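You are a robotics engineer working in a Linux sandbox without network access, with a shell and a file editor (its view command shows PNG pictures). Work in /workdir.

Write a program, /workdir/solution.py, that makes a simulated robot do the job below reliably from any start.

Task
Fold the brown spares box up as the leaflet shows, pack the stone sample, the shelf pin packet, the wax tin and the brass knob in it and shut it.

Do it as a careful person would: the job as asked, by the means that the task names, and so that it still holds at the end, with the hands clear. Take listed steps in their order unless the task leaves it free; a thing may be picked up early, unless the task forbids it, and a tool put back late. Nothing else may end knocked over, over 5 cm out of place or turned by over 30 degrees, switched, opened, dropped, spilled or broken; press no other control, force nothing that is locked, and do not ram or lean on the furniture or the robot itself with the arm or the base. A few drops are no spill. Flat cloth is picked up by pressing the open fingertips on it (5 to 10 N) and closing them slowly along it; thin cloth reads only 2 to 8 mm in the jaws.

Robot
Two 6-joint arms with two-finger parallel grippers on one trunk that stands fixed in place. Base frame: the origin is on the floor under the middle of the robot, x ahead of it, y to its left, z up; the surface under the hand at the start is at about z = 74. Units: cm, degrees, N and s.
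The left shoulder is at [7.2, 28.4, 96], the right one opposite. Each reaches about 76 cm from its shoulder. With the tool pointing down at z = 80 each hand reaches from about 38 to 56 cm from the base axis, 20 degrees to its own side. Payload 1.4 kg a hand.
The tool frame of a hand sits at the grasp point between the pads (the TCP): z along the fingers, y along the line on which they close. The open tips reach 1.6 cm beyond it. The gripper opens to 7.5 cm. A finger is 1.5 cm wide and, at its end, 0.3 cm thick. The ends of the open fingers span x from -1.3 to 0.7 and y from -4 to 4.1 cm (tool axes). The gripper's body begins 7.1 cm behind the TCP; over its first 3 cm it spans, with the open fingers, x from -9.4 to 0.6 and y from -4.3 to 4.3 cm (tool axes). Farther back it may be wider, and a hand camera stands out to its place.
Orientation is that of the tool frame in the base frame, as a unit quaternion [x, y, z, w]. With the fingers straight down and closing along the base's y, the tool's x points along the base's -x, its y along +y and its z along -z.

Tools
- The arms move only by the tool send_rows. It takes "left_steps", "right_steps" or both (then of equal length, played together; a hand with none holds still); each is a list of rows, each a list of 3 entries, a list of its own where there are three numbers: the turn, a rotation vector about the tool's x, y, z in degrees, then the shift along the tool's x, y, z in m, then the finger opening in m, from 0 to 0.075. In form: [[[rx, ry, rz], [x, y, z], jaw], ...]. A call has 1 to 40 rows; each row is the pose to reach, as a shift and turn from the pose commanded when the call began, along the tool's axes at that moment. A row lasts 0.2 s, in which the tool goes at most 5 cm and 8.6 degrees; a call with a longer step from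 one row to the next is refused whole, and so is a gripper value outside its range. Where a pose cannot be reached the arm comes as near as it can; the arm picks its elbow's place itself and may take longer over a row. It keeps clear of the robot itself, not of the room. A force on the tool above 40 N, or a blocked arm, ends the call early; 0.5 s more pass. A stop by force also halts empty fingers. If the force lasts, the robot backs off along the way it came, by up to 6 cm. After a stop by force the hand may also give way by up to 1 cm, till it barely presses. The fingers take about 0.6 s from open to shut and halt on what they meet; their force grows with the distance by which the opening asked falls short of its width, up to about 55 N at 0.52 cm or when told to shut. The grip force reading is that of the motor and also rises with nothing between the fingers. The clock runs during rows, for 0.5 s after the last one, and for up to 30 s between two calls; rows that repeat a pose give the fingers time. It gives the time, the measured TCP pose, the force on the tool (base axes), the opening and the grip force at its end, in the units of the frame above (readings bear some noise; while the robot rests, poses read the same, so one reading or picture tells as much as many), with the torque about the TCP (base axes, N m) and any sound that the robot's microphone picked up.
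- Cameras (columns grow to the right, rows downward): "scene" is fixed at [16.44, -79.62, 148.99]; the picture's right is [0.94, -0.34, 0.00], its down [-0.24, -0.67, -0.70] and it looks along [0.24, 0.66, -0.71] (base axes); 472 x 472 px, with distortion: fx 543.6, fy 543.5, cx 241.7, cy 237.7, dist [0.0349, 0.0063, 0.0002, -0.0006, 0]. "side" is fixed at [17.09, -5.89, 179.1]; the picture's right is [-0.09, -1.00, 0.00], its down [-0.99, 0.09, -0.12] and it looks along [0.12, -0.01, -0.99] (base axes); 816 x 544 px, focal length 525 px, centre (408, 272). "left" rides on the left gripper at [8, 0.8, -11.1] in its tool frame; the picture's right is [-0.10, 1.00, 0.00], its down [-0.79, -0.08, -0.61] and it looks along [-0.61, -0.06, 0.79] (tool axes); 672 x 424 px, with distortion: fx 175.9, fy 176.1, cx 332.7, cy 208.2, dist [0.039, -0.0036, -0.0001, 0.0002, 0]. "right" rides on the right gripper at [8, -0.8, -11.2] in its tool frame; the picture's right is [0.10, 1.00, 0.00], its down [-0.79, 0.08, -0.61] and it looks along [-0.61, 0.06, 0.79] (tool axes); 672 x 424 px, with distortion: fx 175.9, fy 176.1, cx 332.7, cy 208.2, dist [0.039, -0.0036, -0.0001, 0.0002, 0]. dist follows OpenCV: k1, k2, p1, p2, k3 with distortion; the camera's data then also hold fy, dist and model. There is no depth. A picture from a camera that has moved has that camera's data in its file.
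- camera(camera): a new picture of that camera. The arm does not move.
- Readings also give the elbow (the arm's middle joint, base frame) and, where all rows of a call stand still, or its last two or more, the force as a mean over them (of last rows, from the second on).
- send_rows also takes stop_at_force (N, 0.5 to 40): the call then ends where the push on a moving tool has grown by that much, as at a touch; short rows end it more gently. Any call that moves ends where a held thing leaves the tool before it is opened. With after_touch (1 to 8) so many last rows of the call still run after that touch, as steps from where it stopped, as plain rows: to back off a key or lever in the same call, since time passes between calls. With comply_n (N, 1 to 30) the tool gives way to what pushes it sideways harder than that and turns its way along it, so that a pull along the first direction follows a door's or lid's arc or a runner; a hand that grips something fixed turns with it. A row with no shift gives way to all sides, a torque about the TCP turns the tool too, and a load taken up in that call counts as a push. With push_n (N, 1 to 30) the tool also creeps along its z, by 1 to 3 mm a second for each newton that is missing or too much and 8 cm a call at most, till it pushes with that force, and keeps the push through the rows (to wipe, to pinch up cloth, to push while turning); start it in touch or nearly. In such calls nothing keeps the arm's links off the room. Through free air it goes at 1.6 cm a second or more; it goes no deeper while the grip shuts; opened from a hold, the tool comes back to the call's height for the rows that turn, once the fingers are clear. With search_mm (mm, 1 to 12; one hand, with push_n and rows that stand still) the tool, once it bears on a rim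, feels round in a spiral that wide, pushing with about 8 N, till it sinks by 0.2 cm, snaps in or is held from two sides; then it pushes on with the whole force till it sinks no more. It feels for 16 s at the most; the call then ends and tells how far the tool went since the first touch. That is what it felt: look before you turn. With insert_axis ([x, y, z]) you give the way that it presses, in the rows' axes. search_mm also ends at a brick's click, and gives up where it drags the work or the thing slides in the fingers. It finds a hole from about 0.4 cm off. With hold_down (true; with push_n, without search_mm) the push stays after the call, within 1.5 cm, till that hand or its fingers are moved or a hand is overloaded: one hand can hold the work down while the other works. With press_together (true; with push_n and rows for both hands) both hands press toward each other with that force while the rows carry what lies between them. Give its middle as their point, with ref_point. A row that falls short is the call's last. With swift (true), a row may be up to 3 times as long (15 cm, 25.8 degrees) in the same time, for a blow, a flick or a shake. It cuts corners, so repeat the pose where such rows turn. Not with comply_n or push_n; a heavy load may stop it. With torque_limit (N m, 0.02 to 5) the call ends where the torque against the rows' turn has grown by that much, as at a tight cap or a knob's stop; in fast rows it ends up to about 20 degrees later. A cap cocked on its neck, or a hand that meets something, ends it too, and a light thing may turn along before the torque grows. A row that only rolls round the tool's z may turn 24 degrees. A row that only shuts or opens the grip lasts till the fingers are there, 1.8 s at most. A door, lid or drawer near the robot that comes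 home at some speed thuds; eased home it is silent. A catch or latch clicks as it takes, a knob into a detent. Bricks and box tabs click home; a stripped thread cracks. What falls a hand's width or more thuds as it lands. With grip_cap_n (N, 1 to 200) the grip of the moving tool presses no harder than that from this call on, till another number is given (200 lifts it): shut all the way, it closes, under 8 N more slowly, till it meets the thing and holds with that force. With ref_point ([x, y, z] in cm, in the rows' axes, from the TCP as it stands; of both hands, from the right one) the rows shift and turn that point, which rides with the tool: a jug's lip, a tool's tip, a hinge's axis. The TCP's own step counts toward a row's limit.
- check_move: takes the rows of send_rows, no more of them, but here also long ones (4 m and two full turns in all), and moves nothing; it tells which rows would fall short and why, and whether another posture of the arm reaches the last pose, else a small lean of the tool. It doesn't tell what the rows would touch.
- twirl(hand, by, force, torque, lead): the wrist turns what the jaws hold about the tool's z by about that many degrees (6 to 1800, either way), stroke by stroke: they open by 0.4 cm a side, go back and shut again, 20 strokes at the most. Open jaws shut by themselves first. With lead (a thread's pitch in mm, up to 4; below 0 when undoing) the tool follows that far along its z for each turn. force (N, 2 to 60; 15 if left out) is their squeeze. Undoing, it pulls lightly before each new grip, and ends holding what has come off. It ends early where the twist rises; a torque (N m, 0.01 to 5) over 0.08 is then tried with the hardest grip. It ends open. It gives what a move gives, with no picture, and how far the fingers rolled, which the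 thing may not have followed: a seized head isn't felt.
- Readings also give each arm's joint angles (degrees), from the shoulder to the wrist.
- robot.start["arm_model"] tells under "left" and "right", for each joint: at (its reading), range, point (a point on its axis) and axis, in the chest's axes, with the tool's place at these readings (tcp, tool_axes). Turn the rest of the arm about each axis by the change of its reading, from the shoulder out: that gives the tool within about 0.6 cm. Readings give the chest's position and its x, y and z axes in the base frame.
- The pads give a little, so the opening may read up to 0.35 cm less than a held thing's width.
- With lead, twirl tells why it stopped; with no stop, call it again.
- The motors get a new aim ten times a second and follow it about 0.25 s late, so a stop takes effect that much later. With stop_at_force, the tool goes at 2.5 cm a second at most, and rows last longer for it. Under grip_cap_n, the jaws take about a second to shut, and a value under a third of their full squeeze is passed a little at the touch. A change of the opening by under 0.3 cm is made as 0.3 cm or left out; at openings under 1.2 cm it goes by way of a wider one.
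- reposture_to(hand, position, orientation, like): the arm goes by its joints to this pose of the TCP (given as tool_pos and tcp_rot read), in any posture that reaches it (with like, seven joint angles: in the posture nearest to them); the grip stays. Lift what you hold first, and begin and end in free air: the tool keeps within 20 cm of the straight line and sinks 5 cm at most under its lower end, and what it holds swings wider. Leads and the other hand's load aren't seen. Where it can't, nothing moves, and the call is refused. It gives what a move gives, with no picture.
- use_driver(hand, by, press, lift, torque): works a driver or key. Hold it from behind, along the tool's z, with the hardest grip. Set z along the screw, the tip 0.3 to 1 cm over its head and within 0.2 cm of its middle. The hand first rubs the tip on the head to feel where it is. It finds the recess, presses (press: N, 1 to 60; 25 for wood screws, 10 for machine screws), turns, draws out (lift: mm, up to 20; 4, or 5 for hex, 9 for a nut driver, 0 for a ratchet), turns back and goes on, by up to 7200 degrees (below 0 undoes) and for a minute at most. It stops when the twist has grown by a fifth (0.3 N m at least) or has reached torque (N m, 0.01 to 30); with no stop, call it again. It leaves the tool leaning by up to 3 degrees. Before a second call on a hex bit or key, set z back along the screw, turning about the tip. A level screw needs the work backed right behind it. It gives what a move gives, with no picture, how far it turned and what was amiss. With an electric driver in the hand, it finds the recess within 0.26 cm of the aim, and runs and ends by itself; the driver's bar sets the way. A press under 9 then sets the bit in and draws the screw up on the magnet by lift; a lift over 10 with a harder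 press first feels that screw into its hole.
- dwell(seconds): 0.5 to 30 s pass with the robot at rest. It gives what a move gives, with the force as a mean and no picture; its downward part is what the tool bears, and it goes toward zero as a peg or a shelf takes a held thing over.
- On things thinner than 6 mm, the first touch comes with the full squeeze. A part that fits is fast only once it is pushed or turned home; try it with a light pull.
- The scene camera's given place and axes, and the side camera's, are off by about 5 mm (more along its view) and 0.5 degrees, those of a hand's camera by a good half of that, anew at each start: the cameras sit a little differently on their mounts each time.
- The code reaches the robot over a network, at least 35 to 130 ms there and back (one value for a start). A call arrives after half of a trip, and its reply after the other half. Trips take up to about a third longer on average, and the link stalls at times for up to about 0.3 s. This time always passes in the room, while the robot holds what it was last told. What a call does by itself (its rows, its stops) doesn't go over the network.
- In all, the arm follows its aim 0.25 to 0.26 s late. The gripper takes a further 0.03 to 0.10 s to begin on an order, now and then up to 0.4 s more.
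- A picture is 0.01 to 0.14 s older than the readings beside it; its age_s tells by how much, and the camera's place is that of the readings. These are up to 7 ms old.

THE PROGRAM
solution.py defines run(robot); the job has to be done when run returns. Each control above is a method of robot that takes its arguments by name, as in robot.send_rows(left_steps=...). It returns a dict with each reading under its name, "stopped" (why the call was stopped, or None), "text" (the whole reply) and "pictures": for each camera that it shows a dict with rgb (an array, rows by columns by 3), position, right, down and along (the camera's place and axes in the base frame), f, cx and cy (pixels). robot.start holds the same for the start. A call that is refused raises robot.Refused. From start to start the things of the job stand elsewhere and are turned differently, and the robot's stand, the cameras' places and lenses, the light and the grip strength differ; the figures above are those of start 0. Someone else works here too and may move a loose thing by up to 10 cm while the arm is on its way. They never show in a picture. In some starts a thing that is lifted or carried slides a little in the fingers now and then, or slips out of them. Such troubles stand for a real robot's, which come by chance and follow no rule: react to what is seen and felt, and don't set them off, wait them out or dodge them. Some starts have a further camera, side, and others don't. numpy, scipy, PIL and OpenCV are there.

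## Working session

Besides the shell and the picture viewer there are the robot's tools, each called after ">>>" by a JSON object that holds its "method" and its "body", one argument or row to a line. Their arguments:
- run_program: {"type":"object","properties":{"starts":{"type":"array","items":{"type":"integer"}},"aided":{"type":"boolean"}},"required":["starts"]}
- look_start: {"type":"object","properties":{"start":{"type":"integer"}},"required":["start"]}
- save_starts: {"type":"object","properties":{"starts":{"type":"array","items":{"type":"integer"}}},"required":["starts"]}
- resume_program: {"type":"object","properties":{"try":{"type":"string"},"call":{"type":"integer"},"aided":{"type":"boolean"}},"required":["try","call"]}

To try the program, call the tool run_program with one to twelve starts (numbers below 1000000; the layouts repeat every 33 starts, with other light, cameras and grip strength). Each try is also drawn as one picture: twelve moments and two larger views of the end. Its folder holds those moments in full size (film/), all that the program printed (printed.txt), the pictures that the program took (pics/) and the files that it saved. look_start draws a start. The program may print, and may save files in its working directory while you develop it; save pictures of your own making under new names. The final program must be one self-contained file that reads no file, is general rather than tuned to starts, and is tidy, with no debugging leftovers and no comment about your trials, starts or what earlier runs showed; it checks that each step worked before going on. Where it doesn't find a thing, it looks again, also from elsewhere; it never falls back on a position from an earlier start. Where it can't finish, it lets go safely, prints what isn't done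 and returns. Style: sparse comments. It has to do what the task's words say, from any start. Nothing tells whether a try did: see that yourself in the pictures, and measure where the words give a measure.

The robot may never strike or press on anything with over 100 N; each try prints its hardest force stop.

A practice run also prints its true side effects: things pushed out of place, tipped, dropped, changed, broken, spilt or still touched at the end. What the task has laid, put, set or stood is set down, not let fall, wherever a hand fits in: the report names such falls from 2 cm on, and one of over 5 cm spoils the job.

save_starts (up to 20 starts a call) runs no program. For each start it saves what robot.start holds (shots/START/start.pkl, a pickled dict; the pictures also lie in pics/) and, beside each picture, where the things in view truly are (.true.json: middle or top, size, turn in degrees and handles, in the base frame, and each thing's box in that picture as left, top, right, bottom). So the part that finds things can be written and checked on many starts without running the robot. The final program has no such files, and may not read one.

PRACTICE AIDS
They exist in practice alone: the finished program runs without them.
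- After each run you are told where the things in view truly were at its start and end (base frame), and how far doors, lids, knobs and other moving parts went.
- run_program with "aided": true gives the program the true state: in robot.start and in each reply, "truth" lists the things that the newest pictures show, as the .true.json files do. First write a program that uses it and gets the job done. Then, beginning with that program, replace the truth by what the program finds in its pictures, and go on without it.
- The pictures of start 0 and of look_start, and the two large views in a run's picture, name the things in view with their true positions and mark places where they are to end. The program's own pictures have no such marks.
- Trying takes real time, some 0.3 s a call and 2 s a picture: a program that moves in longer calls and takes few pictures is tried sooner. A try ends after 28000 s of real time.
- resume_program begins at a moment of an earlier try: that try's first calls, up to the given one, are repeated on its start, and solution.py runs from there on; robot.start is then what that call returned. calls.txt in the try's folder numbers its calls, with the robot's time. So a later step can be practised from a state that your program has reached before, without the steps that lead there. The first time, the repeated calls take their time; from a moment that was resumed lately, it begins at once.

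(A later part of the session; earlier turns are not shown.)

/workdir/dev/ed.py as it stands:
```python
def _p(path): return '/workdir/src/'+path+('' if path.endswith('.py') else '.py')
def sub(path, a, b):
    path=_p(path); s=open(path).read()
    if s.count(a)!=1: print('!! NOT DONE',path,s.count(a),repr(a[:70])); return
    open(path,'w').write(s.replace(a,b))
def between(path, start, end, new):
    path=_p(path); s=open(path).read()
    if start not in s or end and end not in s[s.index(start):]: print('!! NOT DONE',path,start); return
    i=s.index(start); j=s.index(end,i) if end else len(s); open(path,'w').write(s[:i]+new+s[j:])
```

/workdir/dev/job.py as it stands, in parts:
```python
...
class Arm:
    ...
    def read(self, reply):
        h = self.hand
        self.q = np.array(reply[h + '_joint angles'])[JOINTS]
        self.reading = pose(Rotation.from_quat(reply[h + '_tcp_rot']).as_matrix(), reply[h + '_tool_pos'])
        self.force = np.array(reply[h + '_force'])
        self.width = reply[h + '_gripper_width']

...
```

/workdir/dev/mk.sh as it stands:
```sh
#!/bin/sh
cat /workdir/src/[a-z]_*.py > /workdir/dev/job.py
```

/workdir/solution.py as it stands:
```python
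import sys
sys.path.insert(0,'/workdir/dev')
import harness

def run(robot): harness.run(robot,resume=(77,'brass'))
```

```bash
cd /workdir/dev; PYTHONPATH=. python3 -c "
from ed import *
sub('z_run','''(f'pack the {name}', 7, pack, name)''','''(f'pack the {name}', 10, pack, name)''')"; ./mk.sh; cd ..; cp dev/job.py solution.py; cp dev/job.py dev/job_079.py; rm -rf dev/src_079; cp -r src dev/src_079; python3 -m pyflakes solution.py 2>/dev/null; awk 'length>120' solution.py | wc -l; python3 -c "import ast;ast.parse(open('solution.py').read())"; cd dev; timeout 400 python3 dry2.py up shut 39.2 2>&1 | tail -15; cd ..
```

```text
0
up !! the left hand cannot reach [46.8 18.1 85. ] ['put_lid_up:1819', 'raise_lid:1712', 'take_card:1375', 'travel:928']
wingL 28
wingR 27
flap 36
slot ('left', 'stone sample') [ 2.4  4.1 90. ]
stone 30
slot ('right', 'shelf pin packet') [-2.9 -4.9  0. ]
pin 24
slot ('left', 'wax tin') [ 2.4 -2.7 90. ]
wax 27
slot ('right', 'brass knob') [-2.9  1.2  0. ]
brass 25
shut 61
```

```bash
cd /workdir/dev; timeout 500 python3 dry2.py back wingL 39.2 2>&1 | tail -5; cd ..; cmp solution.py dev/job_079.py && echo real
```

```text
back 37
up 16
wingL 27
real
```

>>> {"method": "run_program", "body": {
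  "starts": [78,79,80,81,82,83,84,85,86,87,88,89]
}}

```text
start 78: the program ran to its end; ended at 205 s after 192 calls; force stops 0; side effects: none; picture: runs/079_start78/film.png
truly, at the start (base frame, cm): brown spares box middle [40.7, 5.8, 74.1], turned -77.0 degrees; stone sample middle [33.4, 39.8, 74.9], turned 47.0 degrees; brown spares box inside top [40.8, 5.9, 74.2], turned -77.0 degrees; shelf pin packet middle [56.6, 31.2, 74.9], turned -147.0 degrees; wax tin middle [40.9, -30.2, 74.9], turned 85.0 degrees; brass knob middle [43.1, -22.9, 75.0], turned -22.0 degrees; brown spares box right front ear middle [34.3, -8.7, 74.1], turned to -0.0 degrees (shut 90.0, open 0.0); brown spares box left side middle [37.8, 18.2, 74.1], turned to 0.0 degrees (shut 90.0, open 0.0); brown spares box left front ear middle [28.4, 16.0, 74.1], turned to -0.0 degrees (shut 90.0, open 0.0); brown spares box right side middle [43.7, -6.5, 74.1], turned to 0.0 degrees (shut 90.0, open 0.0); brown spares box wall top middle [28.7, 3.0, 74.1], turned to -0.0 degrees (shut 90.0, open 0.0); brown spares box front wall middle [31.4, 3.6, 74.1], turned to -0.0 degrees (shut 90.0, open 0.0); brown spares box inner wall middle [25.9, 2.3, 74.1], turned to -0.0 degrees (shut 90.0, open 0.0); brown spares box left back ear middle [47.0, 20.4, 74.1], turned to 0.0 degrees (shut 90.0, open 0.0); brown spares box right back ear middle [52.9, -4.3, 74.1], turned to 0.0 degrees (shut 90.0, open 0.0); brown spares box back wall middle [50.0, 8.1, 74.1], turned to -0.0 degrees (shut 90.0, open 0.0)
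truly, at the end (base frame, cm): brown spares box middle [40.7, 5.8, 74.1], turned -77.0 degrees; stone sample middle [33.4, 39.8, 74.9], turned 47.0 degrees; brown spares box inside top [40.8, 5.9, 74.2], turned -77.0 degrees; shelf pin packet middle [56.6, 31.2, 74.9], turned -147.0 degrees; wax tin middle [40.9, -30.2, 74.9], turned 85.0 degrees; brass knob middle [43.1, -22.9, 75.0], turned -22.0 degrees; brown spares box left side middle [37.8, 18.2, 74.1], turned to 0.0 degrees (shut 90.0, open 0.0); brown spares box left front ear middle [28.4, 16.0, 74.1], turned to -0.0 degrees (shut 90.0, open 0.0); brown spares box left back ear middle [47.0, 20.4, 74.1], turned to 0.0 degrees (shut 90.0, open 0.0); brown spares box right front ear middle [34.3, -8.7, 74.1], turned to -0.0 degrees (shut 90.0, open 0.0); brown spares box right side middle [43.7, -6.5, 74.1], turned to 0.0 degrees (shut 90.0, open 0.0); brown spares box front wall middle [31.4, 3.6, 74.1], turned to -0.0 degrees (shut 90.0, open 0.0); brown spares box wall top middle [28.7, 3.0, 74.1], turned to -0.0 degrees (shut 90.0, open 0.0); brown spares box left lid wing middle [56.6, 21.7, 74.1], turned to 0.0 degrees (shut 90.0, open 0.0); brown spares box back wall middle [50.0, 8.1, 74.1], turned to -0.0 degrees (shut 90.0, open 0.0); brown spares box inner wall middle [25.9, 2.3, 74.1], turned to -0.0 degrees (shut 90.0, open 0.0)
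truly, parts that move: brown spares box right front ear turns from 90 (shut) to 0 (open) degrees: -0 at the start, -0 to -0 on the way, -0 at the end; brown spares box left side turns from 90 (shut) to 0 (open) degrees: 0 at the start, 0 to 0 on the way, 0 at the end; brown spares box left front ear turns from 90 (shut) to 0 (open) degrees: -0 at the start, -0 to -0 on the way, -0 at the end; brown spares box right side turns from 90 (shut) to 0 (open) degrees: 0 at the start, 0 to 0 on the way, 0 at the end; brown spares box wall top turns from 90 (shut) to 0 (open) degrees: -0 at the start, -0 to -0 on the way, -0 at the end; brown spares box front wall turns from 90 (shut) to 0 (open) degrees: -0 at the start, -0 to -0 on the way, -0 at the end; brown spares box inner wall turns from 90 (shut) to 0 (open) degrees: -0 at the start, -0 to -0 on the way, -0 at the end; brown spares box left back ear turns from 90 (shut) to 0 (open) degrees: 0 at the start, 0 to 0 on the way, 0 at the end
clear the table round it: the stone sample cannot be found
clear the table round it: the stone sample cannot be found
clear the table round it: the stone sample cannot be found
clear the table round it: the stone sample cannot be found
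clear the table round it: the stone sample cannot be found
clear the table round it: the stone sample cannot be found
clear the table round it: the stone sample cannot be found
clear the table round it: the stone sample cannot be found
Not done: clear the table round it; lay it out; measure it; fold the right side up; fold the left side up; fold the back ears in; fold the left ears in; fold the right ears in; crease the front wall; crease the inner wall; put the front wall up and latch the inner wall; crease the back wall; put the back wall up; fold the left wing; fold the right wing; fold the flap; pack the stone sample; pack the shelf pin packet; pack the wax tin; pack the brass knob; shut the lid.

start 79: the program ran to its end; ended at 1043 s after 550 calls; force stops 0; side effects: none; picture: runs/079_start79/film.png
truly, at the start (base frame, cm): brown spares box middle [48.9, 12.2, 74.1], turned 123.0 degrees; stone sample middle [36.1, 39.1, 74.9], turned -157.0 degrees; brown spares box inside top [48.8, 12.2, 74.2], turned 123.0 degrees; shelf pin packet middle [32.1, 29.9, 74.9], turned -135.0 degrees; wax tin middle [28.6, -16.8, 74.9], turned 35.0 degrees; brass knob middle [40.2, -18.2, 75.0], turned -168.0 degrees; brown spares box lid flap middle [25.8, -2.8, 74.1], turned to 0.0 degrees (shut 90.0, open 0.0); brown spares box lid middle [33.2, 2.0, 74.1], turned to 0.0 degrees (shut 90.0, open 0.0); brown spares box left lid wing middle [39.3, -8.0, 74.1], turned to 0.0 degrees (shut 90.0, open 0.0); brown spares box right lid wing middle [26.5, 11.7, 74.1], turned to 0.0 degrees (shut 90.0, open 0.0); brown spares box back wall middle [40.9, 7.0, 74.1], turned to -0.0 degrees (shut 90.0, open 0.0); brown spares box right back ear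 middle [34.0, 17.7, 74.1], turned to 0.0 degrees (shut 90.0, open 0.0); brown spares box left back ear middle [47.8, -3.6, 74.1], turned to 0.0 degrees (shut 90.0, open 0.0); brown spares box right side middle [42.0, 22.9, 74.1], turned to 0.0 degrees (shut 90.0, open 0.0); brown spares box right front ear middle [50.1, 28.1, 74.1], turned to -0.0 degrees (shut 90.0, open 0.0); brown spares box left side middle [55.8, 1.6, 74.1], turned to 0.0 degrees (shut 90.0, open 0.0)
truly, at the end (base frame, cm): brown spares box middle [39.8, -0.3, 74.1], turned -91.0 degrees; shelf pin packet middle [36.0, -3.9, 75.1], turned -97.0 degrees; wax tin middle [41.9, -5.4, 75.1], turned 91.0 degrees; brass knob middle [36.6, 1.3, 75.2], turned 161.0 degrees; brown spares box right side middle [39.5, -10.4, 76.7], turned to 89.4 degrees (shut 90.0, open 0.0); brown spares box left side middle [40.0, 9.8, 76.7], turned to 89.4 degrees (shut 90.0, open 0.0); brown spares box right lid wing middle [39.6, -10.0, 77.0], turned to 93.0 degrees (shut 90.0, open 0.0); brown spares box left lid wing middle [40.1, 9.3, 77.0], turned to 94.1 degrees (shut 90.0, open 0.0); brown spares box left front ear middle [33.2, 7.1, 76.7], turned to 89.6 degrees (shut 90.0, open 0.0); brown spares box right front ear middle [32.8, -7.3, 76.7], turned to 89.6 degrees (shut 90.0, open 0.0); brown spares box right back ear middle [46.3, -7.8, 76.7], turned to 89.6 degrees (shut 90.0, open 0.0); brown spares box left back ear middle [46.7, 6.9, 76.7], turned to 89.6 degrees (shut 90.0, open 0.0); brown spares box wall top middle [33.0, -0.1, 79.3], turned to 89.4 degrees (shut 90.0, open 0.0); brown spares box lid middle [40.1, -0.3, 79.0], turned to 92.7 degrees (shut 90.0, open 0.0); brown spares box inner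 wall middle [33.3, -0.1, 76.7], turned to 89.8 degrees (shut 90.0, open 0.0); brown spares box front wall middle [32.8, -0.1, 76.7], turned to 89.5 degrees (shut 90.0, open 0.0)
truly, parts that move: brown spares box lid flap turns from 90 (shut) to 0 (open) degrees: 0 at the start, -1.7 to 115.1 on the way, 87.5 at the end; brown spares box lid turns from 90 (shut) to 0 (open) degrees: 0 at the start, -1.2 to 92.7 on the way, 92.7 at the end; brown spares box left lid wing turns from 90 (shut) to 0 (open) degrees: 0 at the start, -1.6 to 162 on the way, 94.1 at the end; brown spares box right lid wing turns from 90 (shut) to 0 (open) degrees: 0 at the start, 0 to 160 on the way, 93 at the end; brown spares box back wall turns from 90 (shut) to 0 (open) degrees: -0 at the start, -2 to 90.5 on the way, 90 at the end; brown spares box right back ear turns from 90 (shut) to 0 (open) degrees: 0 at the start, -26.5 to 145.5 on the way, 89.6 at the end; brown spares box left back ear turns from 90 (shut) to 0 (open) degrees: 0 at the start, -29.8 to 144.5 on the way, 89.6 at the end; brown spares box right side turns from 90 (shut) to 0 (open) degrees: 0 at the start, 0 to 148.6 on the way, 89.4 at the end
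clear the table round it: the brass knob slipped out of the fingers
the inner wall jams
The box is folded, packed and shut.

start 80: the program ran to its end; ended at 863 s after 452 calls; force stops 0; side effects: none; picture: runs/079_start80/film.png
truly, at the start (base frame, cm): brown spares box middle [35.2, 11.0, 74.1], turned -63.0 degrees; stone sample middle [24.8, 40.4, 74.9], turned 47.0 degrees; brown spares box inside top [35.3, 11.1, 74.2], turned -63.0 degrees; shelf pin packet middle [53.9, 44.4, 74.9], turned -145.0 degrees; wax tin middle [58.0, -11.1, 74.9], turned 141.0 degrees; brass knob middle [37.5, -17.7, 75.0], turned -81.0 degrees; brown spares box right front ear middle [32.3, -4.6, 74.1], turned to -0.0 degrees (shut 90.0, open 0.0); brown spares box inner wall middle [21.6, 4.2, 74.1], turned to -0.0 degrees (shut 90.0, open 0.0); brown spares box wall top middle [24.1, 5.4, 74.1], turned to -0.0 degrees (shut 90.0, open 0.0); brown spares box front wall middle [26.6, 6.7, 74.1], turned to -0.0 degrees (shut 90.0, open 0.0); brown spares box left back ear middle [37.9, 26.6, 74.1], turned to 0.0 degrees (shut 90.0, open 0.0); brown spares box right side middle [40.9, -0.3, 74.1], turned to 0.0 degrees (shut 90.0, open 0.0); brown spares box left side middle [29.4, 22.4, 74.1], turned to 0.0 degrees (shut 90.0, open 0.0); brown spares box left lid wing middle [46.9, 30.2, 74.1], turned to 0.0 degrees (shut 90.0, open 0.0); brown spares box left front ear middle [20.8, 18.0, 74.1], turned to -0.0 degrees (shut 90.0, open 0.0); brown spares box back wall middle [43.7, 15.4, 74.1], turned to -0.0 degrees (shut 90.0, open 0.0)
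truly, at the end (base frame, cm): brown spares box middle [38.1, -0.3, 74.1], turned -91.0 degrees; stone sample middle [40.5, 4.1, 75.1], turned -1.0 degrees; shelf pin packet middle [35.4, 4.9, 75.1], turned 87.0 degrees; wax tin middle [40.4, -5.3, 75.1], turned -152.0 degrees; brass knob middle [35.2, -5.5, 75.2], turned -99.0 degrees; brown spares box right side middle [37.9, -10.4, 76.7], turned to 89.5 degrees (shut 90.0, open 0.0); brown spares box left side middle [38.3, 9.8, 76.7], turned to 89.5 degrees (shut 90.0, open 0.0); brown spares box right lid wing middle [38.1, -9.8, 77.0], turned to 96.6 degrees (shut 90.0, open 0.0); brown spares box left lid wing middle [38.5, 9.3, 77.0], turned to 95.6 degrees (shut 90.0, open 0.0); brown spares box left front ear middle [31.5, 7.0, 76.7], turned to 89.6 degrees (shut 90.0, open 0.0); brown spares box right back ear middle [44.7, -7.8, 76.7], turned to 89.6 degrees (shut 90.0, open 0.0); brown spares box left back ear middle [45.0, 6.9, 76.7], turned to 89.6 degrees (shut 90.0, open 0.0); brown spares box wall top middle [31.4, -0.2, 79.3], turned to 89.5 degrees (shut 90.0, open 0.0); brown spares box lid middle [38.6, -0.3, 79.0], turned to 93.5 degrees (shut 90.0, open 0.0); brown spares box inner wall middle [31.7, -0.2, 76.7], turned to 89.7 degrees (shut 90.0, open 0.0); brown spares box front wall middle [31.1, -0.2, 76.7], turned to 89.5 degrees (shut 90.0, open 0.0)
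truly, parts that move: brown spares box right front ear turns from 90 (shut) to 0 (open) degrees: -0 at the start, -31 to 145.2 on the way, 89.6 at the end; brown spares box inner wall turns from 90 (shut) to 0 (open) degrees: -0 at the start, -0 to 105.8 on the way, 89.7 at the end; brown spares box wall top turns from 90 (shut) to 0 (open) degrees: -0 at the start, -0 to 136.4 on the way, 89.5 at the end; brown spares box front wall turns from 90 (shut) to 0 (open) degrees: -0 at the start, -0.1 to 90.5 on the way, 89.5 at the end; brown spares box left back ear turns from 90 (shut) to 0 (open) degrees: 0 at the start, -27.7 to 146.1 on the way, 89.6 at the end; brown spares box right side turns from 90 (shut) to 0 (open) degrees: 0 at the start, 0 to 150.9 on the way, 89.5 at the end; brown spares box left side turns from 90 (shut) to 0 (open) degrees: 0 at the start, 0 to 149.9 on the way, 89.5 at the end; brown spares box left lid wing turns from 90 (shut) to 0 (open) degrees: 0 at the start, -1.5 to 164.7 on the way, 95.6 at the end
The box is folded, packed and shut.

start 81: the program ran to its end; ended at 900 s after 485 calls; force stops 0; side effects: none; picture: runs/079_start81/film.png
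truly, at the start (base frame, cm): brown spares box middle [43.2, -3.8, 74.1], turned -91.0 degrees; stone sample middle [36.2, 24.4, 74.9], turned -10.0 degrees; brown spares box inside top [43.3, -3.8, 74.2], turned -91.0 degrees; shelf pin packet middle [46.8, 19.2, 74.9], turned 25.0 degrees; wax tin middle [27.2, -23.5, 74.9], turned -159.0 degrees; brass knob middle [40.2, -27.6, 75.0], turned 26.0 degrees; brown spares box right front ear middle [33.3, -16.3, 74.1], turned to -0.0 degrees (shut 90.0, open 0.0); brown spares box right side middle [43.0, -16.5, 74.1], turned to 0.0 degrees (shut 90.0, open 0.0); brown spares box left front ear middle [33.9, 9.1, 74.1], turned to -0.0 degrees (shut 90.0, open 0.0); brown spares box front wall middle [33.7, -3.6, 74.1], turned to -0.0 degrees (shut 90.0, open 0.0); brown spares box wall top middle [30.8, -3.5, 74.1], turned to -0.0 degrees (shut 90.0, open 0.0); brown spares box inner wall middle [28.0, -3.5, 74.1], turned to -0.0 degrees (shut 90.0, open 0.0); brown spares box left side middle [43.5, 8.9, 74.1], turned to 0.0 degrees (shut 90.0, open 0.0); brown spares box right back ear middle [52.4, -16.7, 74.1], turned to 0.0 degrees (shut 90.0, open 0.0); brown spares box back wall middle [52.8, -4.0, 74.1], turned to -0.0 degrees (shut 90.0, open 0.0); brown spares box left back ear middle [53.0, 8.7, 74.1], turned to 0.0 degrees (shut 90.0, open 0.0)
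truly, at the end (base frame, cm): brown spares box middle [39.0, -0.3, 74.1], turned -91.0 degrees; stone sample middle [41.4, 4.1, 75.1], turned -2.0 degrees; brown spares box inside top [39.1, -0.3, 74.2], turned -91.0 degrees; brass knob middle [36.1, -5.4, 75.2], turned 15.0 degrees; brown spares box left side middle [39.2, 9.9, 76.7], turned to 89.4 degrees (shut 90.0, open 0.0); brown spares box right side middle [38.8, -10.4, 76.7], turned to 89.4 degrees (shut 90.0, open 0.0); brown spares box right lid wing middle [38.9, -9.8, 77.0], turned to 96.3 degrees (shut 90.0, open 0.0); brown spares box left lid wing middle [39.3, 9.3, 77.0], turned to 96.6 degrees (shut 90.0, open 0.0); brown spares box left front ear middle [32.4, 7.1, 76.7], turned to 89.6 degrees (shut 90.0, open 0.0); brown spares box right front ear middle [32.1, -7.3, 76.7], turned to 89.6 degrees (shut 90.0, open 0.0); brown spares box right back ear middle [45.6, -7.8, 76.7], turned to 89.6 degrees (shut 90.0, open 0.0); brown spares box left back ear middle [45.9, 6.9, 76.7], turned to 89.6 degrees (shut 90.0, open 0.0); brown spares box wall top middle [32.3, -0.1, 79.3], turned to 91.0 degrees (shut 90.0, open 0.0); brown spares box lid middle [39.4, -0.3, 79.0], turned to 92.7 degrees (shut 90.0, open 0.0); brown spares box inner wall middle [32.5, -0.1, 76.7], turned to 88.2 degrees (shut 90.0, open 0.0); brown spares box front wall middle [32.0, -0.1, 76.7], turned to 89.5 degrees (shut 90.0, open 0.0)
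truly, parts that move: brown spares box right front ear turns from 90 (shut) to 0 (open) degrees: -0 at the start, -20.5 to 145.5 on the way, 89.6 at the end; brown spares box right side turns from 90 (shut) to 0 (open) degrees: 0 at the start, 0 to 146.5 on the way, 89.4 at the end; brown spares box left front ear turns from 90 (shut) to 0 (open) degrees: -0 at the start, -30 to 145.7 on the way, 89.6 at the end; brown spares box front wall turns from 90 (shut) to 0 (open) degrees: -0 at the start, -0.1 to 90.4 on the way, 89.5 at the end; brown spares box wall top turns from 90 (shut) to 0 (open) degrees: -0 at the start, -0 to 138.2 on the way, 91 at the end; brown spares box inner wall turns from 90 (shut) to 0 (open) degrees: -0 at the start, -0 to 105.7 on the way, 88.2 at the end; brown spares box left side turns from 90 (shut) to 0 (open) degrees: 0 at the start, 0 to 150.6 on the way, 89.4 at the end; brown spares box right back ear turns from 90 (shut) to 0 (open) degrees: 0 at the start, -20.4 to 144 on the way, 89.6 at the end
pack the stone sample: the stone sample slipped out of the fingers
pack the shelf pin packet: the shelf pin packet does not lie well in the box
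The box is folded, packed and shut.

start 82: the program ran to its end; ended at 971 s after 506 calls; force stops 0; side effects: none; picture: runs/079_start82/film.png
truly, at the start (base frame, cm): brown spares box middle [39.3, 1.8, 74.1], turned -114.0 degrees; stone sample middle [51.4, 39.6, 74.9], turned -168.0 degrees; brown spares box inside top [39.4, 1.8, 74.2], turned -114.0 degrees; shelf pin packet middle [51.2, 20.2, 74.9], turned -57.0 degrees; wax tin middle [32.2, -22.2, 74.9], turned 37.0 degrees; brass knob middle [46.1, -30.0, 75.0], turned -50.0 degrees; brown spares box right side middle [34.0, -9.7, 74.1], turned to 0.0 degrees (shut 90.0, open 0.0); brown spares box right front ear middle [25.2, -5.7, 74.1], turned to -0.0 degrees (shut 90.0, open 0.0); brown spares box right back ear middle [42.7, -13.6, 74.1], turned to 0.0 degrees (shut 90.0, open 0.0); brown spares box left front ear middle [35.7, 17.4, 74.1], turned to -0.0 degrees (shut 90.0, open 0.0); brown spares box inner wall middle [25.4, 8.1, 74.1], turned to -0.0 degrees (shut 90.0, open 0.0); brown spares box wall top middle [28.0, 7.0, 74.1], turned to -0.0 degrees (shut 90.0, open 0.0); brown spares box front wall middle [30.6, 5.8, 74.1], turned to -0.0 degrees (shut 90.0, open 0.0); brown spares box left side middle [44.5, 13.4, 74.1], turned to 0.0 degrees (shut 90.0, open 0.0); brown spares box back wall middle [48.0, -2.1, 74.1], turned to -0.0 degrees (shut 90.0, open 0.0); brown spares box right lid wing middle [51.8, -16.8, 74.1], turned to 0.0 degrees (shut 90.0, open 0.0)
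truly, at the end (base frame, cm): brown spares box middle [39.3, 0.1, 74.1], turned -91.0 degrees; stone sample middle [41.5, 4.6, 75.1], turned 0.0 degrees; brown spares box inside top [39.4, 0.1, 74.2], turned -91.0 degrees; shelf pin packet middle [36.3, 5.2, 75.1], turned -91.0 degrees; wax tin middle [41.5, -5.1, 75.1], turned 105.0 degrees; brass knob middle [36.5, -5.2, 75.2], turned -52.0 degrees; brown spares box right side middle [39.2, -10.0, 76.7], turned to 89.4 degrees (shut 90.0, open 0.0); brown spares box right lid wing middle [39.3, -9.4, 77.0], turned to 95.1 degrees (shut 90.0, open 0.0); brown spares box left side middle [39.4, 10.3, 76.7], turned to 89.4 degrees (shut 90.0, open 0.0); brown spares box left lid wing middle [39.5, 9.7, 77.0], turned to 96.3 degrees (shut 90.0, open 0.0); brown spares box right front ear middle [32.5, -7.0, 76.7], turned to 89.6 degrees (shut 90.0, open 0.0); brown spares box left front ear middle [32.6, 7.4, 76.7], turned to 89.6 degrees (shut 90.0, open 0.0); brown spares box right back ear middle [46.0, -7.3, 76.7], turned to 89.6 degrees (shut 90.0, open 0.0); brown spares box left back ear middle [46.1, 7.4, 76.7], turned to 89.6 degrees (shut 90.0, open 0.0); brown spares box wall top middle [32.5, 0.2, 79.3], turned to 89.1 degrees (shut 90.0, open 0.0); brown spares box lid middle [39.7, 0.1, 79.0], turned to 92.7 degrees (shut 90.0, open 0.0)
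truly, parts that move: brown spares box right side turns from 90 (shut) to 0 (open) degrees: 0 at the start, 0 to 146.3 on the way, 89.4 at the end; brown spares box right front ear turns from 90 (shut) to 0 (open) degrees: -0 at the start, -19.9 to 146.2 on the way, 89.6 at the end; brown spares box right back ear turns from 90 (shut) to 0 (open) degrees: 0 at the start, -19.8 to 145.8 on the way, 89.6 at the end; brown spares box left front ear turns from 90 (shut) to 0 (open) degrees: -0 at the start, -28.4 to 144.9 on the way, 89.6 at the end; brown spares box inner wall turns from 90 (shut) to 0 (open) degrees: -0 at the start, -0 to 105.3 on the way, 90.1 at the end; brown spares box wall top turns from 90 (shut) to 0 (open) degrees: -0 at the start, -0 to 136.8 on the way, 89.1 at the end; brown spares box front wall turns from 90 (shut) to 0 (open) degrees: -0 at the start, -0 to 90.5 on the way, 89.5 at the end; brown spares box left side turns from 90 (shut) to 0 (open) degrees: 0 at the start, 0 to 150.3 on the way, 89.4 at the end
a move was stopped: out of reach
pack the shelf pin packet: the shelf pin packet does not lie well in the box
The box is folded, packed and shut.

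start 83: the program ran to its end; ended at 823 s after 428 calls; force stops 0; side effects: none; picture: runs/079_start83/film.png
truly, at the start (base frame, cm): brown spares box middle [45.7, -11.5, 74.1], turned -92.0 degrees; stone sample middle [33.4, 16.9, 74.9], turned 177.0 degrees; brown spares box inside top [45.8, -11.5, 74.2], turned -92.0 degrees; shelf pin packet middle [54.4, 22.6, 74.9], turned -112.0 degrees; wax tin middle [37.8, -40.6, 74.9], turned -26.0 degrees; brass knob middle [33.1, -32.0, 75.0], turned 142.0 degrees; brown spares box right front ear middle [35.5, -23.8, 74.1], turned to -0.0 degrees (shut 90.0, open 0.0); brown spares box wall top middle [33.3, -11.0, 74.1], turned to -0.0 degrees (shut 90.0, open 0.0); brown spares box front wall middle [36.1, -11.1, 74.1], turned to -0.0 degrees (shut 90.0, open 0.0); brown spares box left front ear middle [36.5, 1.5, 74.1], turned to -0.0 degrees (shut 90.0, open 0.0); brown spares box inner wall middle [30.5, -10.9, 74.1], turned to -0.0 degrees (shut 90.0, open 0.0); brown spares box right side middle [45.2, -24.2, 74.1], turned to 0.0 degrees (shut 90.0, open 0.0); brown spares box left side middle [46.2, 1.2, 74.1], turned to 0.0 degrees (shut 90.0, open 0.0); brown spares box right back ear middle [54.7, -24.5, 74.1], turned to 0.0 degrees (shut 90.0, open 0.0); brown spares box back wall middle [55.2, -11.9, 74.1], turned to -0.0 degrees (shut 90.0, open 0.0); brown spares box left back ear middle [55.7, 0.8, 74.1], turned to 0.0 degrees (shut 90.0, open 0.0)
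truly, at the end (base frame, cm): brown spares box middle [39.2, -0.3, 74.1], turned -91.0 degrees; stone sample middle [41.6, 4.0, 75.1], turned 179.0 degrees; brown spares box inside top [39.3, -0.3, 74.2], turned -91.0 degrees; shelf pin packet middle [36.7, 4.5, 75.1], turned -91.0 degrees; wax tin middle [41.4, -5.4, 75.1], turned 83.0 degrees; brown spares box right side middle [39.0, -10.4, 76.7], turned to 89.4 degrees (shut 90.0, open 0.0); brown spares box right lid wing middle [39.1, -9.8, 77.0], turned to 95.1 degrees (shut 90.0, open 0.0); brown spares box left side middle [39.4, 9.9, 76.7], turned to 89.4 degrees (shut 90.0, open 0.0); brown spares box left lid wing middle [39.4, 9.3, 77.0], turned to 96.1 degrees (shut 90.0, open 0.0); brown spares box right front ear middle [32.3, -7.3, 76.7], turned to 89.6 degrees (shut 90.0, open 0.0); brown spares box left front ear middle [32.6, 7.1, 76.7], turned to 89.6 degrees (shut 90.0, open 0.0); brown spares box left back ear middle [46.0, 7.0, 76.7], turned to 89.6 degrees (shut 90.0, open 0.0); brown spares box wall top middle [32.4, -0.1, 79.3], turned to 89.1 degrees (shut 90.0, open 0.0); brown spares box lid middle [39.5, -0.3, 79.0], turned to 92.7 degrees (shut 90.0, open 0.0); brown spares box inner wall middle [32.7, -0.1, 76.7], turned to 90.1 degrees (shut 90.0, open 0.0); brown spares box front wall middle [32.2, -0.1, 76.7], turned to 89.5 degrees (shut 90.0, open 0.0)
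truly, parts that move: brown spares box right front ear turns from 90 (shut) to 0 (open) degrees: -0 at the start, -26.2 to 144.8 on the way, 89.6 at the end; brown spares box wall top turns from 90 (shut) to 0 (open) degrees: -0 at the start, -0 to 138.2 on the way, 89.1 at the end; brown spares box front wall turns from 90 (shut) to 0 (open) degrees: -0 at the start, -0 to 90.5 on the way, 89.5 at the end; brown spares box left front ear turns from 90 (shut) to 0 (open) degrees: -0 at the start, -24.4 to 146.3 on the way, 89.6 at the end; brown spares box inner wall turns from 90 (shut) to 0 (open) degrees: -0 at the start, -0.1 to 105 on the way, 90.1 at the end; brown spares box right side turns from 90 (shut) to 0 (open) degrees: 0 at the start, 0 to 148.5 on the way, 89.4 at the end; brown spares box left side turns from 90 (shut) to 0 (open) degrees: 0 at the start, 0 to 147.9 on the way, 89.4 at the end; brown spares box right back ear turns from 90 (shut) to 0 (open) degrees: 0 at the start, -26.1 to 144.4 on the way, 89.6 at the end
The box is folded, packed and shut.

start 84: the program ran to its end; ended at 870 s after 451 calls; force stops 0; side effects: none; picture: runs/079_start84/film.png
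truly, at the start (base frame, cm): brown spares box middle [35.2, 3.1, 74.1], turned -67.0 degrees; stone sample middle [22.5, 33.6, 74.9], turned -8.0 degrees; brown spares box inside top [35.3, 3.2, 74.2], turned -67.0 degrees; shelf pin packet middle [27.9, 25.1, 74.9], turned 6.0 degrees; wax tin middle [53.5, -25.4, 74.9], turned 73.0 degrees; brass knob middle [22.6, -29.8, 75.0], turned -167.0 degrees; brown spares box left front ear middle [21.3, 10.9, 74.1], turned to -0.0 degrees (shut 90.0, open 0.0); brown spares box right front ear middle [31.4, -12.3, 74.1], turned to -0.0 degrees (shut 90.0, open 0.0); brown spares box left side middle [30.1, 14.8, 74.1], turned to 0.0 degrees (shut 90.0, open 0.0); brown spares box inner wall middle [21.3, -2.9, 74.1], turned to -0.0 degrees (shut 90.0, open 0.0); brown spares box wall top middle [23.8, -1.8, 74.1], turned to -0.0 degrees (shut 90.0, open 0.0); brown spares box front wall middle [26.4, -0.7, 74.1], turned to -0.0 degrees (shut 90.0, open 0.0); brown spares box right side middle [40.3, -8.5, 74.1], turned to 0.0 degrees (shut 90.0, open 0.0); brown spares box left back ear middle [38.9, 18.5, 74.1], turned to 0.0 degrees (shut 90.0, open 0.0); brown spares box back wall middle [44.0, 6.9, 74.1], turned to -0.0 degrees (shut 90.0, open 0.0); brown spares box right back ear middle [49.0, -4.7, 74.1], turned to 0.0 degrees (shut 90.0, open 0.0)
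truly, at the end (base frame, cm): brown spares box middle [38.4, 0.2, 74.1], turned -90.0 degrees; stone sample middle [40.8, 4.5, 75.1], turned 180.0 degrees; brown spares box inside top [38.5, 0.2, 74.2], turned -90.0 degrees; shelf pin packet middle [35.8, 5.2, 75.1], turned -91.0 degrees; wax tin middle [40.7, -4.5, 75.1], turned -139.0 degrees; brass knob middle [35.6, -5.1, 75.2], turned -130.0 degrees; brown spares box right side middle [38.3, -10.0, 76.7], turned to 89.4 degrees (shut 90.0, open 0.0); brown spares box left side middle [38.5, 10.3, 76.7], turned to 89.4 degrees (shut 90.0, open 0.0); brown spares box right lid wing middle [38.4, -9.5, 77.0], turned to 93.3 degrees (shut 90.0, open 0.0); brown spares box left lid wing middle [38.6, 9.7, 77.0], turned to 95.5 degrees (shut 90.0, open 0.0); brown spares box left front ear middle [31.7, 7.4, 76.7], turned to 89.6 degrees (shut 90.0, open 0.0); brown spares box right front ear middle [31.6, -7.0, 76.7], turned to 89.6 degrees (shut 90.0, open 0.0); brown spares box right back ear middle [45.1, -7.2, 76.7], turned to 89.6 degrees (shut 90.0, open 0.0); brown spares box left back ear middle [45.2, 7.5, 76.7], turned to 89.6 degrees (shut 90.0, open 0.0); brown spares box wall top middle [31.6, 0.2, 79.3], turned to 89.8 degrees (shut 90.0, open 0.0); brown spares box lid middle [38.7, 0.2, 79.0], turned to 92.7 degrees (shut 90.0, open 0.0)
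truly, parts that move: brown spares box left front ear turns from 90 (shut) to 0 (open) degrees: -0 at the start, -22.6 to 145.4 on the way, 89.6 at the end; brown spares box right front ear turns from 90 (shut) to 0 (open) degrees: -0 at the start, -42.6 to 146.5 on the way, 89.6 at the end; brown spares box left side turns from 90 (shut) to 0 (open) degrees: 0 at the start, 0 to 147.2 on the way, 89.4 at the end; brown spares box inner wall turns from 90 (shut) to 0 (open) degrees: -0 at the start, -0 to 106.2 on the way, 89.4 at the end; brown spares box wall top turns from 90 (shut) to 0 (open) degrees: -0 at the start, -0 to 138.2 on the way, 89.8 at the end; brown spares box front wall turns from 90 (shut) to 0 (open) degrees: -0 at the start, -0 to 90.5 on the way, 89.5 at the end; brown spares box right side turns from 90 (shut) to 0 (open) degrees: 0 at the start, 0 to 153.4 on the way, 89.4 at the end; brown spares box left back ear turns from 90 (shut) to 0 (open) degrees: 0 at the start, -22.5 to 146.3 on the way, 89.6 at the end
The box is folded, packed and shut.

start 85: the program ran to its end; ended at 1761 s after 1159 calls; force stops 0; side effects: none; picture: runs/079_start85/film.png
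truly, at the start (base frame, cm): brown spares box middle [37.6, -1.3, 74.1], turned -105.0 degrees; stone sample middle [29.5, 30.1, 74.9], turned -86.0 degrees; brown spares box inside top [37.7, -1.4, 74.2], turned -105.0 degrees; shelf pin packet middle [42.8, 22.3, 74.9], turned -89.0 degrees; wax tin middle [43.4, -35.6, 74.9], turned -105.0 degrees; brass knob middle [28.2, -22.6, 75.0], turned -46.0 degrees; brown spares box right side middle [34.2, -13.6, 74.1], turned to 0.0 degrees (shut 90.0, open 0.0); brown spares box right front ear middle [24.9, -11.0, 74.1], turned to -0.0 degrees (shut 90.0, open 0.0); brown spares box left front ear middle [31.7, 13.5, 74.1], turned to -0.0 degrees (shut 90.0, open 0.0); brown spares box right back ear middle [43.4, -16.1, 74.1], turned to 0.0 degrees (shut 90.0, open 0.0); brown spares box left side middle [41.0, 10.9, 74.1], turned to 0.0 degrees (shut 90.0, open 0.0); brown spares box front wall middle [28.4, 1.2, 74.1], turned to -0.0 degrees (shut 90.0, open 0.0); brown spares box wall top middle [25.6, 2.0, 74.1], turned to -0.0 degrees (shut 90.0, open 0.0); brown spares box inner wall middle [22.9, 2.7, 74.1], turned to -0.0 degrees (shut 90.0, open 0.0); brown spares box back wall middle [46.8, -3.9, 74.1], turned to -0.0 degrees (shut 90.0, open 0.0); brown spares box left back ear middle [50.1, 8.4, 74.1], turned to 0.0 degrees (shut 90.0, open 0.0)
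truly, at the end (base frame, cm): brown spares box middle [39.2, 0.1, 74.1], turned -90.0 degrees; stone sample middle [41.3, 4.4, 75.1], turned 180.0 degrees; brown spares box inside top [39.3, 0.1, 74.2], turned -90.0 degrees; shelf pin packet middle [36.2, 5.1, 75.1], turned -91.0 degrees; wax tin middle [43.4, -35.6, 74.9], turned -105.0 degrees; brass knob middle [32.8, -25.5, 75.0], turned -63.0 degrees; brown spares box right side middle [39.1, -10.1, 76.7], turned to 89.2 degrees (shut 90.0, open 0.0); brown spares box left side middle [39.2, 10.2, 76.7], turned to 89.2 degrees (shut 90.0, open 0.0); brown spares box right front ear middle [32.4, -7.1, 76.7], turned to 89.6 degrees (shut 90.0, open 0.0); brown spares box left front ear middle [32.5, 7.3, 76.7], turned to 89.6 degrees (shut 90.0, open 0.0); brown spares box right lid wing middle [52.4, -9.6, 84.1], turned to 95.6 degrees (shut 90.0, open 0.0); brown spares box left lid wing middle [52.5, 9.5, 84.1], turned to 97.0 degrees (shut 90.0, open 0.0); brown spares box right back ear middle [46.0, -7.3, 76.7], turned to 85.7 degrees (shut 90.0, open 0.0); brown spares box left back ear middle [46.1, 7.4, 76.7], turned to 85.8 degrees (shut 90.0, open 0.0); brown spares box wall top middle [32.4, 0.1, 79.3], turned to 89.4 degrees (shut 90.0, open 0.0); brown spares box inner wall middle [32.7, 0.1, 76.7], turned to 89.8 degrees (shut 90.0, open 0.0)
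truly, parts that move: brown spares box right side turns from 90 (shut) to 0 (open) degrees: 0 at the start, 0 to 146.7 on the way, 89.2 at the end; brown spares box right front ear turns from 90 (shut) to 0 (open) degrees: -0 at the start, -21.1 to 145.3 on the way, 89.6 at the end; brown spares box left front ear turns from 90 (shut) to 0 (open) degrees: -0 at the start, -27.7 to 145.8 on the way, 89.6 at the end; brown spares box right back ear turns from 90 (shut) to 0 (open) degrees: 0 at the start, -21 to 146.5 on the way, 85.7 at the end; brown spares box left side turns from 90 (shut) to 0 (open) degrees: 0 at the start, 0 to 149.8 on the way, 89.2 at the end; brown spares box front wall turns from 90 (shut) to 0 (open) degrees: -0 at the start, -0 to 90.6 on the way, 89.5 at the end; brown spares box wall top turns from 90 (shut) to 0 (open) degrees: -0 at the start, -0 to 135.5 on the way, 89.4 at the end; brown spares box inner wall turns from 90 (shut) to 0 (open) degrees: -0 at the start, -0 to 105.2 on the way, 89.8 at the end
pack the wax tin: the wax tin could not be taken
pack the wax tin: the wax tin is out of reach
pack the wax tin: the wax tin could not be taken
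pack the wax tin: the wax tin could not be taken
pack the wax tin: the wax tin could not be taken
pack the wax tin: the wax tin could not be taken
pack the wax tin: the wax tin could not be taken
pack the wax tin: the wax tin could not be taken
pack the wax tin: the wax tin could not be taken
pack the wax tin: the wax tin could not be taken
Not done: pack the wax tin; pack the brass knob; shut the lid.

start 86: the program ran to its end; ended at 928 s after 458 calls; force stops 0; side effects: none; picture: runs/079_start86/film.png
truly, at the start (base frame, cm): brown spares box middle [39.8, 2.2, 74.1], turned -87.0 degrees; stone sample middle [51.5, 29.1, 74.9], turned 168.0 degrees; brown spares box inside top [39.9, 2.2, 74.2], turned -87.0 degrees; shelf pin packet middle [28.4, 32.3, 74.9], turned 86.0 degrees; wax tin middle [52.0, -23.3, 74.9], turned 22.0 degrees; brass knob middle [44.9, -22.9, 75.0], turned -74.0 degrees; brown spares box left side middle [39.1, 14.9, 74.1], turned to 0.0 degrees (shut 90.0, open 0.0); brown spares box left front ear middle [29.4, 14.3, 74.1], turned to -0.0 degrees (shut 90.0, open 0.0); brown spares box left back ear middle [48.6, 15.4, 74.1], turned to 0.0 degrees (shut 90.0, open 0.0); brown spares box right front ear middle [30.9, -11.0, 74.1], turned to -0.0 degrees (shut 90.0, open 0.0); brown spares box right side middle [40.6, -10.5, 74.1], turned to 0.0 degrees (shut 90.0, open 0.0); brown spares box front wall middle [30.3, 1.6, 74.1], turned to -0.0 degrees (shut 90.0, open 0.0); brown spares box wall top middle [27.4, 1.4, 74.1], turned to -0.0 degrees (shut 90.0, open 0.0); brown spares box inner wall middle [24.6, 1.3, 74.1], turned to -0.0 degrees (shut 90.0, open 0.0); brown spares box back wall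 middle [49.4, 2.7, 74.1], turned to -0.0 degrees (shut 90.0, open 0.0); brown spares box left lid wing middle [58.2, 15.0, 74.1], turned to 0.0 degrees (shut 90.0, open 0.0)
truly, at the end (base frame, cm): brown spares box middle [38.6, 0.4, 74.1], turned -91.0 degrees; stone sample middle [41.0, 4.9, 75.1], turned -2.0 degrees; brown spares box inside top [38.7, 0.4, 74.2], turned -91.0 degrees; shelf pin packet middle [35.2, -3.5, 75.1], turned 87.0 degrees; wax tin middle [40.6, -4.9, 75.1], turned 150.0 degrees; brass knob middle [48.5, -25.5, 75.0], turned -85.0 degrees; brown spares box left side middle [38.7, 10.5, 76.7], turned to 89.3 degrees (shut 90.0, open 0.0); brown spares box right side middle [38.5, -9.8, 76.7], turned to 89.1 degrees (shut 90.0, open 0.0); brown spares box left front ear middle [32.0, 7.7, 76.7], turned to 89.6 degrees (shut 90.0, open 0.0); brown spares box right front ear middle [31.8, -6.7, 76.7], turned to 89.6 degrees (shut 90.0, open 0.0); brown spares box right lid wing middle [51.2, -9.4, 84.4], turned to 94.0 degrees (shut 90.0, open 0.0); brown spares box left lid wing middle [51.4, 9.7, 84.4], turned to 96.6 degrees (shut 90.0, open 0.0); brown spares box right back ear middle [45.4, -7.1, 76.7], turned to 86.0 degrees (shut 90.0, open 0.0); brown spares box left back ear middle [45.6, 7.7, 76.7], turned to 86.2 degrees (shut 90.0, open 0.0); brown spares box wall top middle [31.9, 0.5, 79.3], turned to 89.1 degrees (shut 90.0, open 0.0); brown spares box inner wall middle [32.1, 0.5, 76.7], turned to 90.1 degrees (shut 90.0, open 0.0)
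truly, parts that move: brown spares box left side turns from 90 (shut) to 0 (open) degrees: 0 at the start, 0 to 149.1 on the way, 89.3 at the end; brown spares box left front ear turns from 90 (shut) to 0 (open) degrees: -0 at the start, -27.7 to 145.6 on the way, 89.6 at the end; brown spares box left back ear turns from 90 (shut) to 0 (open) degrees: 0 at the start, -27.7 to 146.1 on the way, 86.2 at the end; brown spares box right front ear turns from 90 (shut) to 0 (open) degrees: -0 at the start, -25 to 145.7 on the way, 89.6 at the end; brown spares box right side turns from 90 (shut) to 0 (open) degrees: 0 at the start, 0 to 148.1 on the way, 89.1 at the end; brown spares box front wall turns from 90 (shut) to 0 (open) degrees: -0 at the start, -0 to 90 on the way, 89.5 at the end; brown spares box wall top turns from 90 (shut) to 0 (open) degrees: -0 at the start, -0 to 137.7 on the way, 89.1 at the end; brown spares box inner wall turns from 90 (shut) to 0 (open) degrees: -0 at the start, -0 to 105.6 on the way, 90.1 at the end
pack the wax tin: the wax tin does not lie well in the box
pack the wax tin: a move was stopped: out of reach
pack the wax tin: a move was stopped: out of reach
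pack the wax tin: a move was stopped: out of reach
pack the wax tin: a move was stopped: out of reach
pack the wax tin: a move was stopped: out of reach
pack the wax tin: a move was stopped: out of reach
pack the wax tin: a move was stopped: out of reach
pack the wax tin: a move was stopped: out of reach
pack the wax tin: a move was stopped: out of reach
Not done: pack the wax tin; pack the brass knob; shut the lid.

start 87: the program ran to its end; ended at 1117 s after 562 calls; force stops 1, the hardest at 49 N; side effects: none; picture: runs/079_start87/film.png
truly, at the start (base frame, cm): brown spares box middle [43.7, -1.7, 74.1], turned -96.0 degrees; stone sample middle [38.4, 34.4, 74.9], turned -115.0 degrees; brown spares box inside top [43.8, -1.7, 74.2], turned -96.0 degrees; shelf pin packet middle [50.7, 29.9, 74.9], turned -19.0 degrees; wax tin middle [43.8, -29.2, 74.9], turned -7.0 degrees; brass knob middle [61.2, -30.2, 75.0], turned 99.0 degrees; brown spares box left front ear middle [35.5, 11.9, 74.1], turned to -0.0 degrees (shut 90.0, open 0.0); brown spares box wall top middle [31.4, -0.4, 74.1], turned to -0.0 degrees (shut 90.0, open 0.0); brown spares box inner wall middle [28.6, -0.1, 74.1], turned to -0.0 degrees (shut 90.0, open 0.0); brown spares box front wall middle [34.2, -0.7, 74.1], turned to -0.0 degrees (shut 90.0, open 0.0); brown spares box left side middle [45.1, 10.9, 74.1], turned to 0.0 degrees (shut 90.0, open 0.0); brown spares box left back ear middle [54.5, 9.9, 74.1], turned to 0.0 degrees (shut 90.0, open 0.0); brown spares box right front ear middle [32.8, -13.3, 74.1], turned to -0.0 degrees (shut 90.0, open 0.0); brown spares box back wall middle [53.2, -2.7, 74.1], turned to -0.0 degrees (shut 90.0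, open 0.0); brown spares box right side middle [42.4, -14.4, 74.1], turned to 0.0 degrees (shut 90.0, open 0.0); brown spares box left lid wing middle [64.0, 7.9, 74.1], turned to 0.0 degrees (shut 90.0, open 0.0)
truly, at the end (base frame, cm): brown spares box middle [39.2, 0.5, 74.1], turned -90.0 degrees; stone sample middle [41.3, 4.8, 75.1], turned 180.0 degrees; brown spares box inside top [39.3, 0.5, 74.2], turned -90.0 degrees; shelf pin packet middle [36.2, -4.5, 75.1], turned -91.0 degrees; wax tin middle [41.7, -4.6, 75.1], turned 77.0 degrees; brass knob middle [50.9, -37.3, 75.0], turned 95.0 degrees; brown spares box left side middle [39.3, 10.6, 76.7], turned to 89.4 degrees (shut 90.0, open 0.0); brown spares box right side middle [39.1, -9.6, 76.7], turned to 89.2 degrees (shut 90.0, open 0.0); brown spares box left front ear middle [32.5, 7.7, 76.7], turned to 89.6 degrees (shut 90.0, open 0.0); brown spares box right front ear middle [32.4, -6.7, 76.7], turned to 89.6 degrees (shut 90.0, open 0.0); brown spares box right lid wing middle [52.0, -9.1, 84.4], turned to 96.1 degrees (shut 90.0, open 0.0); brown spares box left lid wing middle [52.1, 10.0, 84.4], turned to 96.3 degrees (shut 90.0, open 0.0); brown spares box right back ear middle [46.1, -6.9, 76.7], turned to 86.1 degrees (shut 90.0, open 0.0); brown spares box left back ear middle [46.1, 7.8, 76.7], turned to 86.3 degrees (shut 90.0, open 0.0); brown spares box wall top middle [32.4, 0.5, 79.3], turned to 90.1 degrees (shut 90.0, open 0.0); brown spares box inner wall middle [32.7, 0.5, 76.7], turned to 89.1 degrees (shut 90.0, open 0.0)
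truly, parts that move: brown spares box left front ear turns from 90 (shut) to 0 (open) degrees: -0 at the start, -14.1 to 147 on the way, 89.6 at the end; brown spares box wall top turns from 90 (shut) to 0 (open) degrees: -0 at the start, -0 to 138.9 on the way, 90.1 at the end; brown spares box inner wall turns from 90 (shut) to 0 (open) degrees: -0 at the start, -0 to 103.8 on the way, 89.1 at the end; brown spares box front wall turns from 90 (shut) to 0 (open) degrees: -0 at the start, -0.1 to 90.6 on the way, 89.5 at the end; brown spares box left side turns from 90 (shut) to 0 (open) degrees: 0 at the start, 0 to 144.6 on the way, 89.4 at the end; brown spares box left back ear turns from 90 (shut) to 0 (open) degrees: 0 at the start, -14.1 to 146 on the way, 86.3 at the end; brown spares box right front ear turns from 90 (shut) to 0 (open) degrees: -0 at the start, -22.9 to 157.1 on the way, 89.6 at the end; brown spares box back wall turns from 90 (shut) to 0 (open) degrees: -0 at the start, -2.1 to 86.9 on the way, 39.3 at the end
a move was stopped: stopped in row 2 (left hand): the force on the tool passed its limit at 49 N (the readings are from after the stop); the commanded pose is now the measured one
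pack the shelf pin packet: the shelf pin packet does not lie well in the box
pack the wax tin: the wax tin does not lie well in the box
pack the wax tin: the wax tin is out of reach
pack the wax tin: the wax tin is out of reach
pack the wax tin: a move was stopped: out of reach
pack the wax tin: a move was stopped: out of reach
pack the wax tin: a move was stopped: out of reach
pack the wax tin: a move was stopped: out of reach
pack the wax tin: a move was stopped: out of reach
pack the wax tin: a move was stopped: out of reach
pack the wax tin: a move was stopped: out of reach
Not done: pack the wax tin; pack the brass knob; shut the lid.

start 88: the program ran to its end; ended at 970 s after 519 calls; force stops 0; side effects: none; picture: runs/079_start88/film.png
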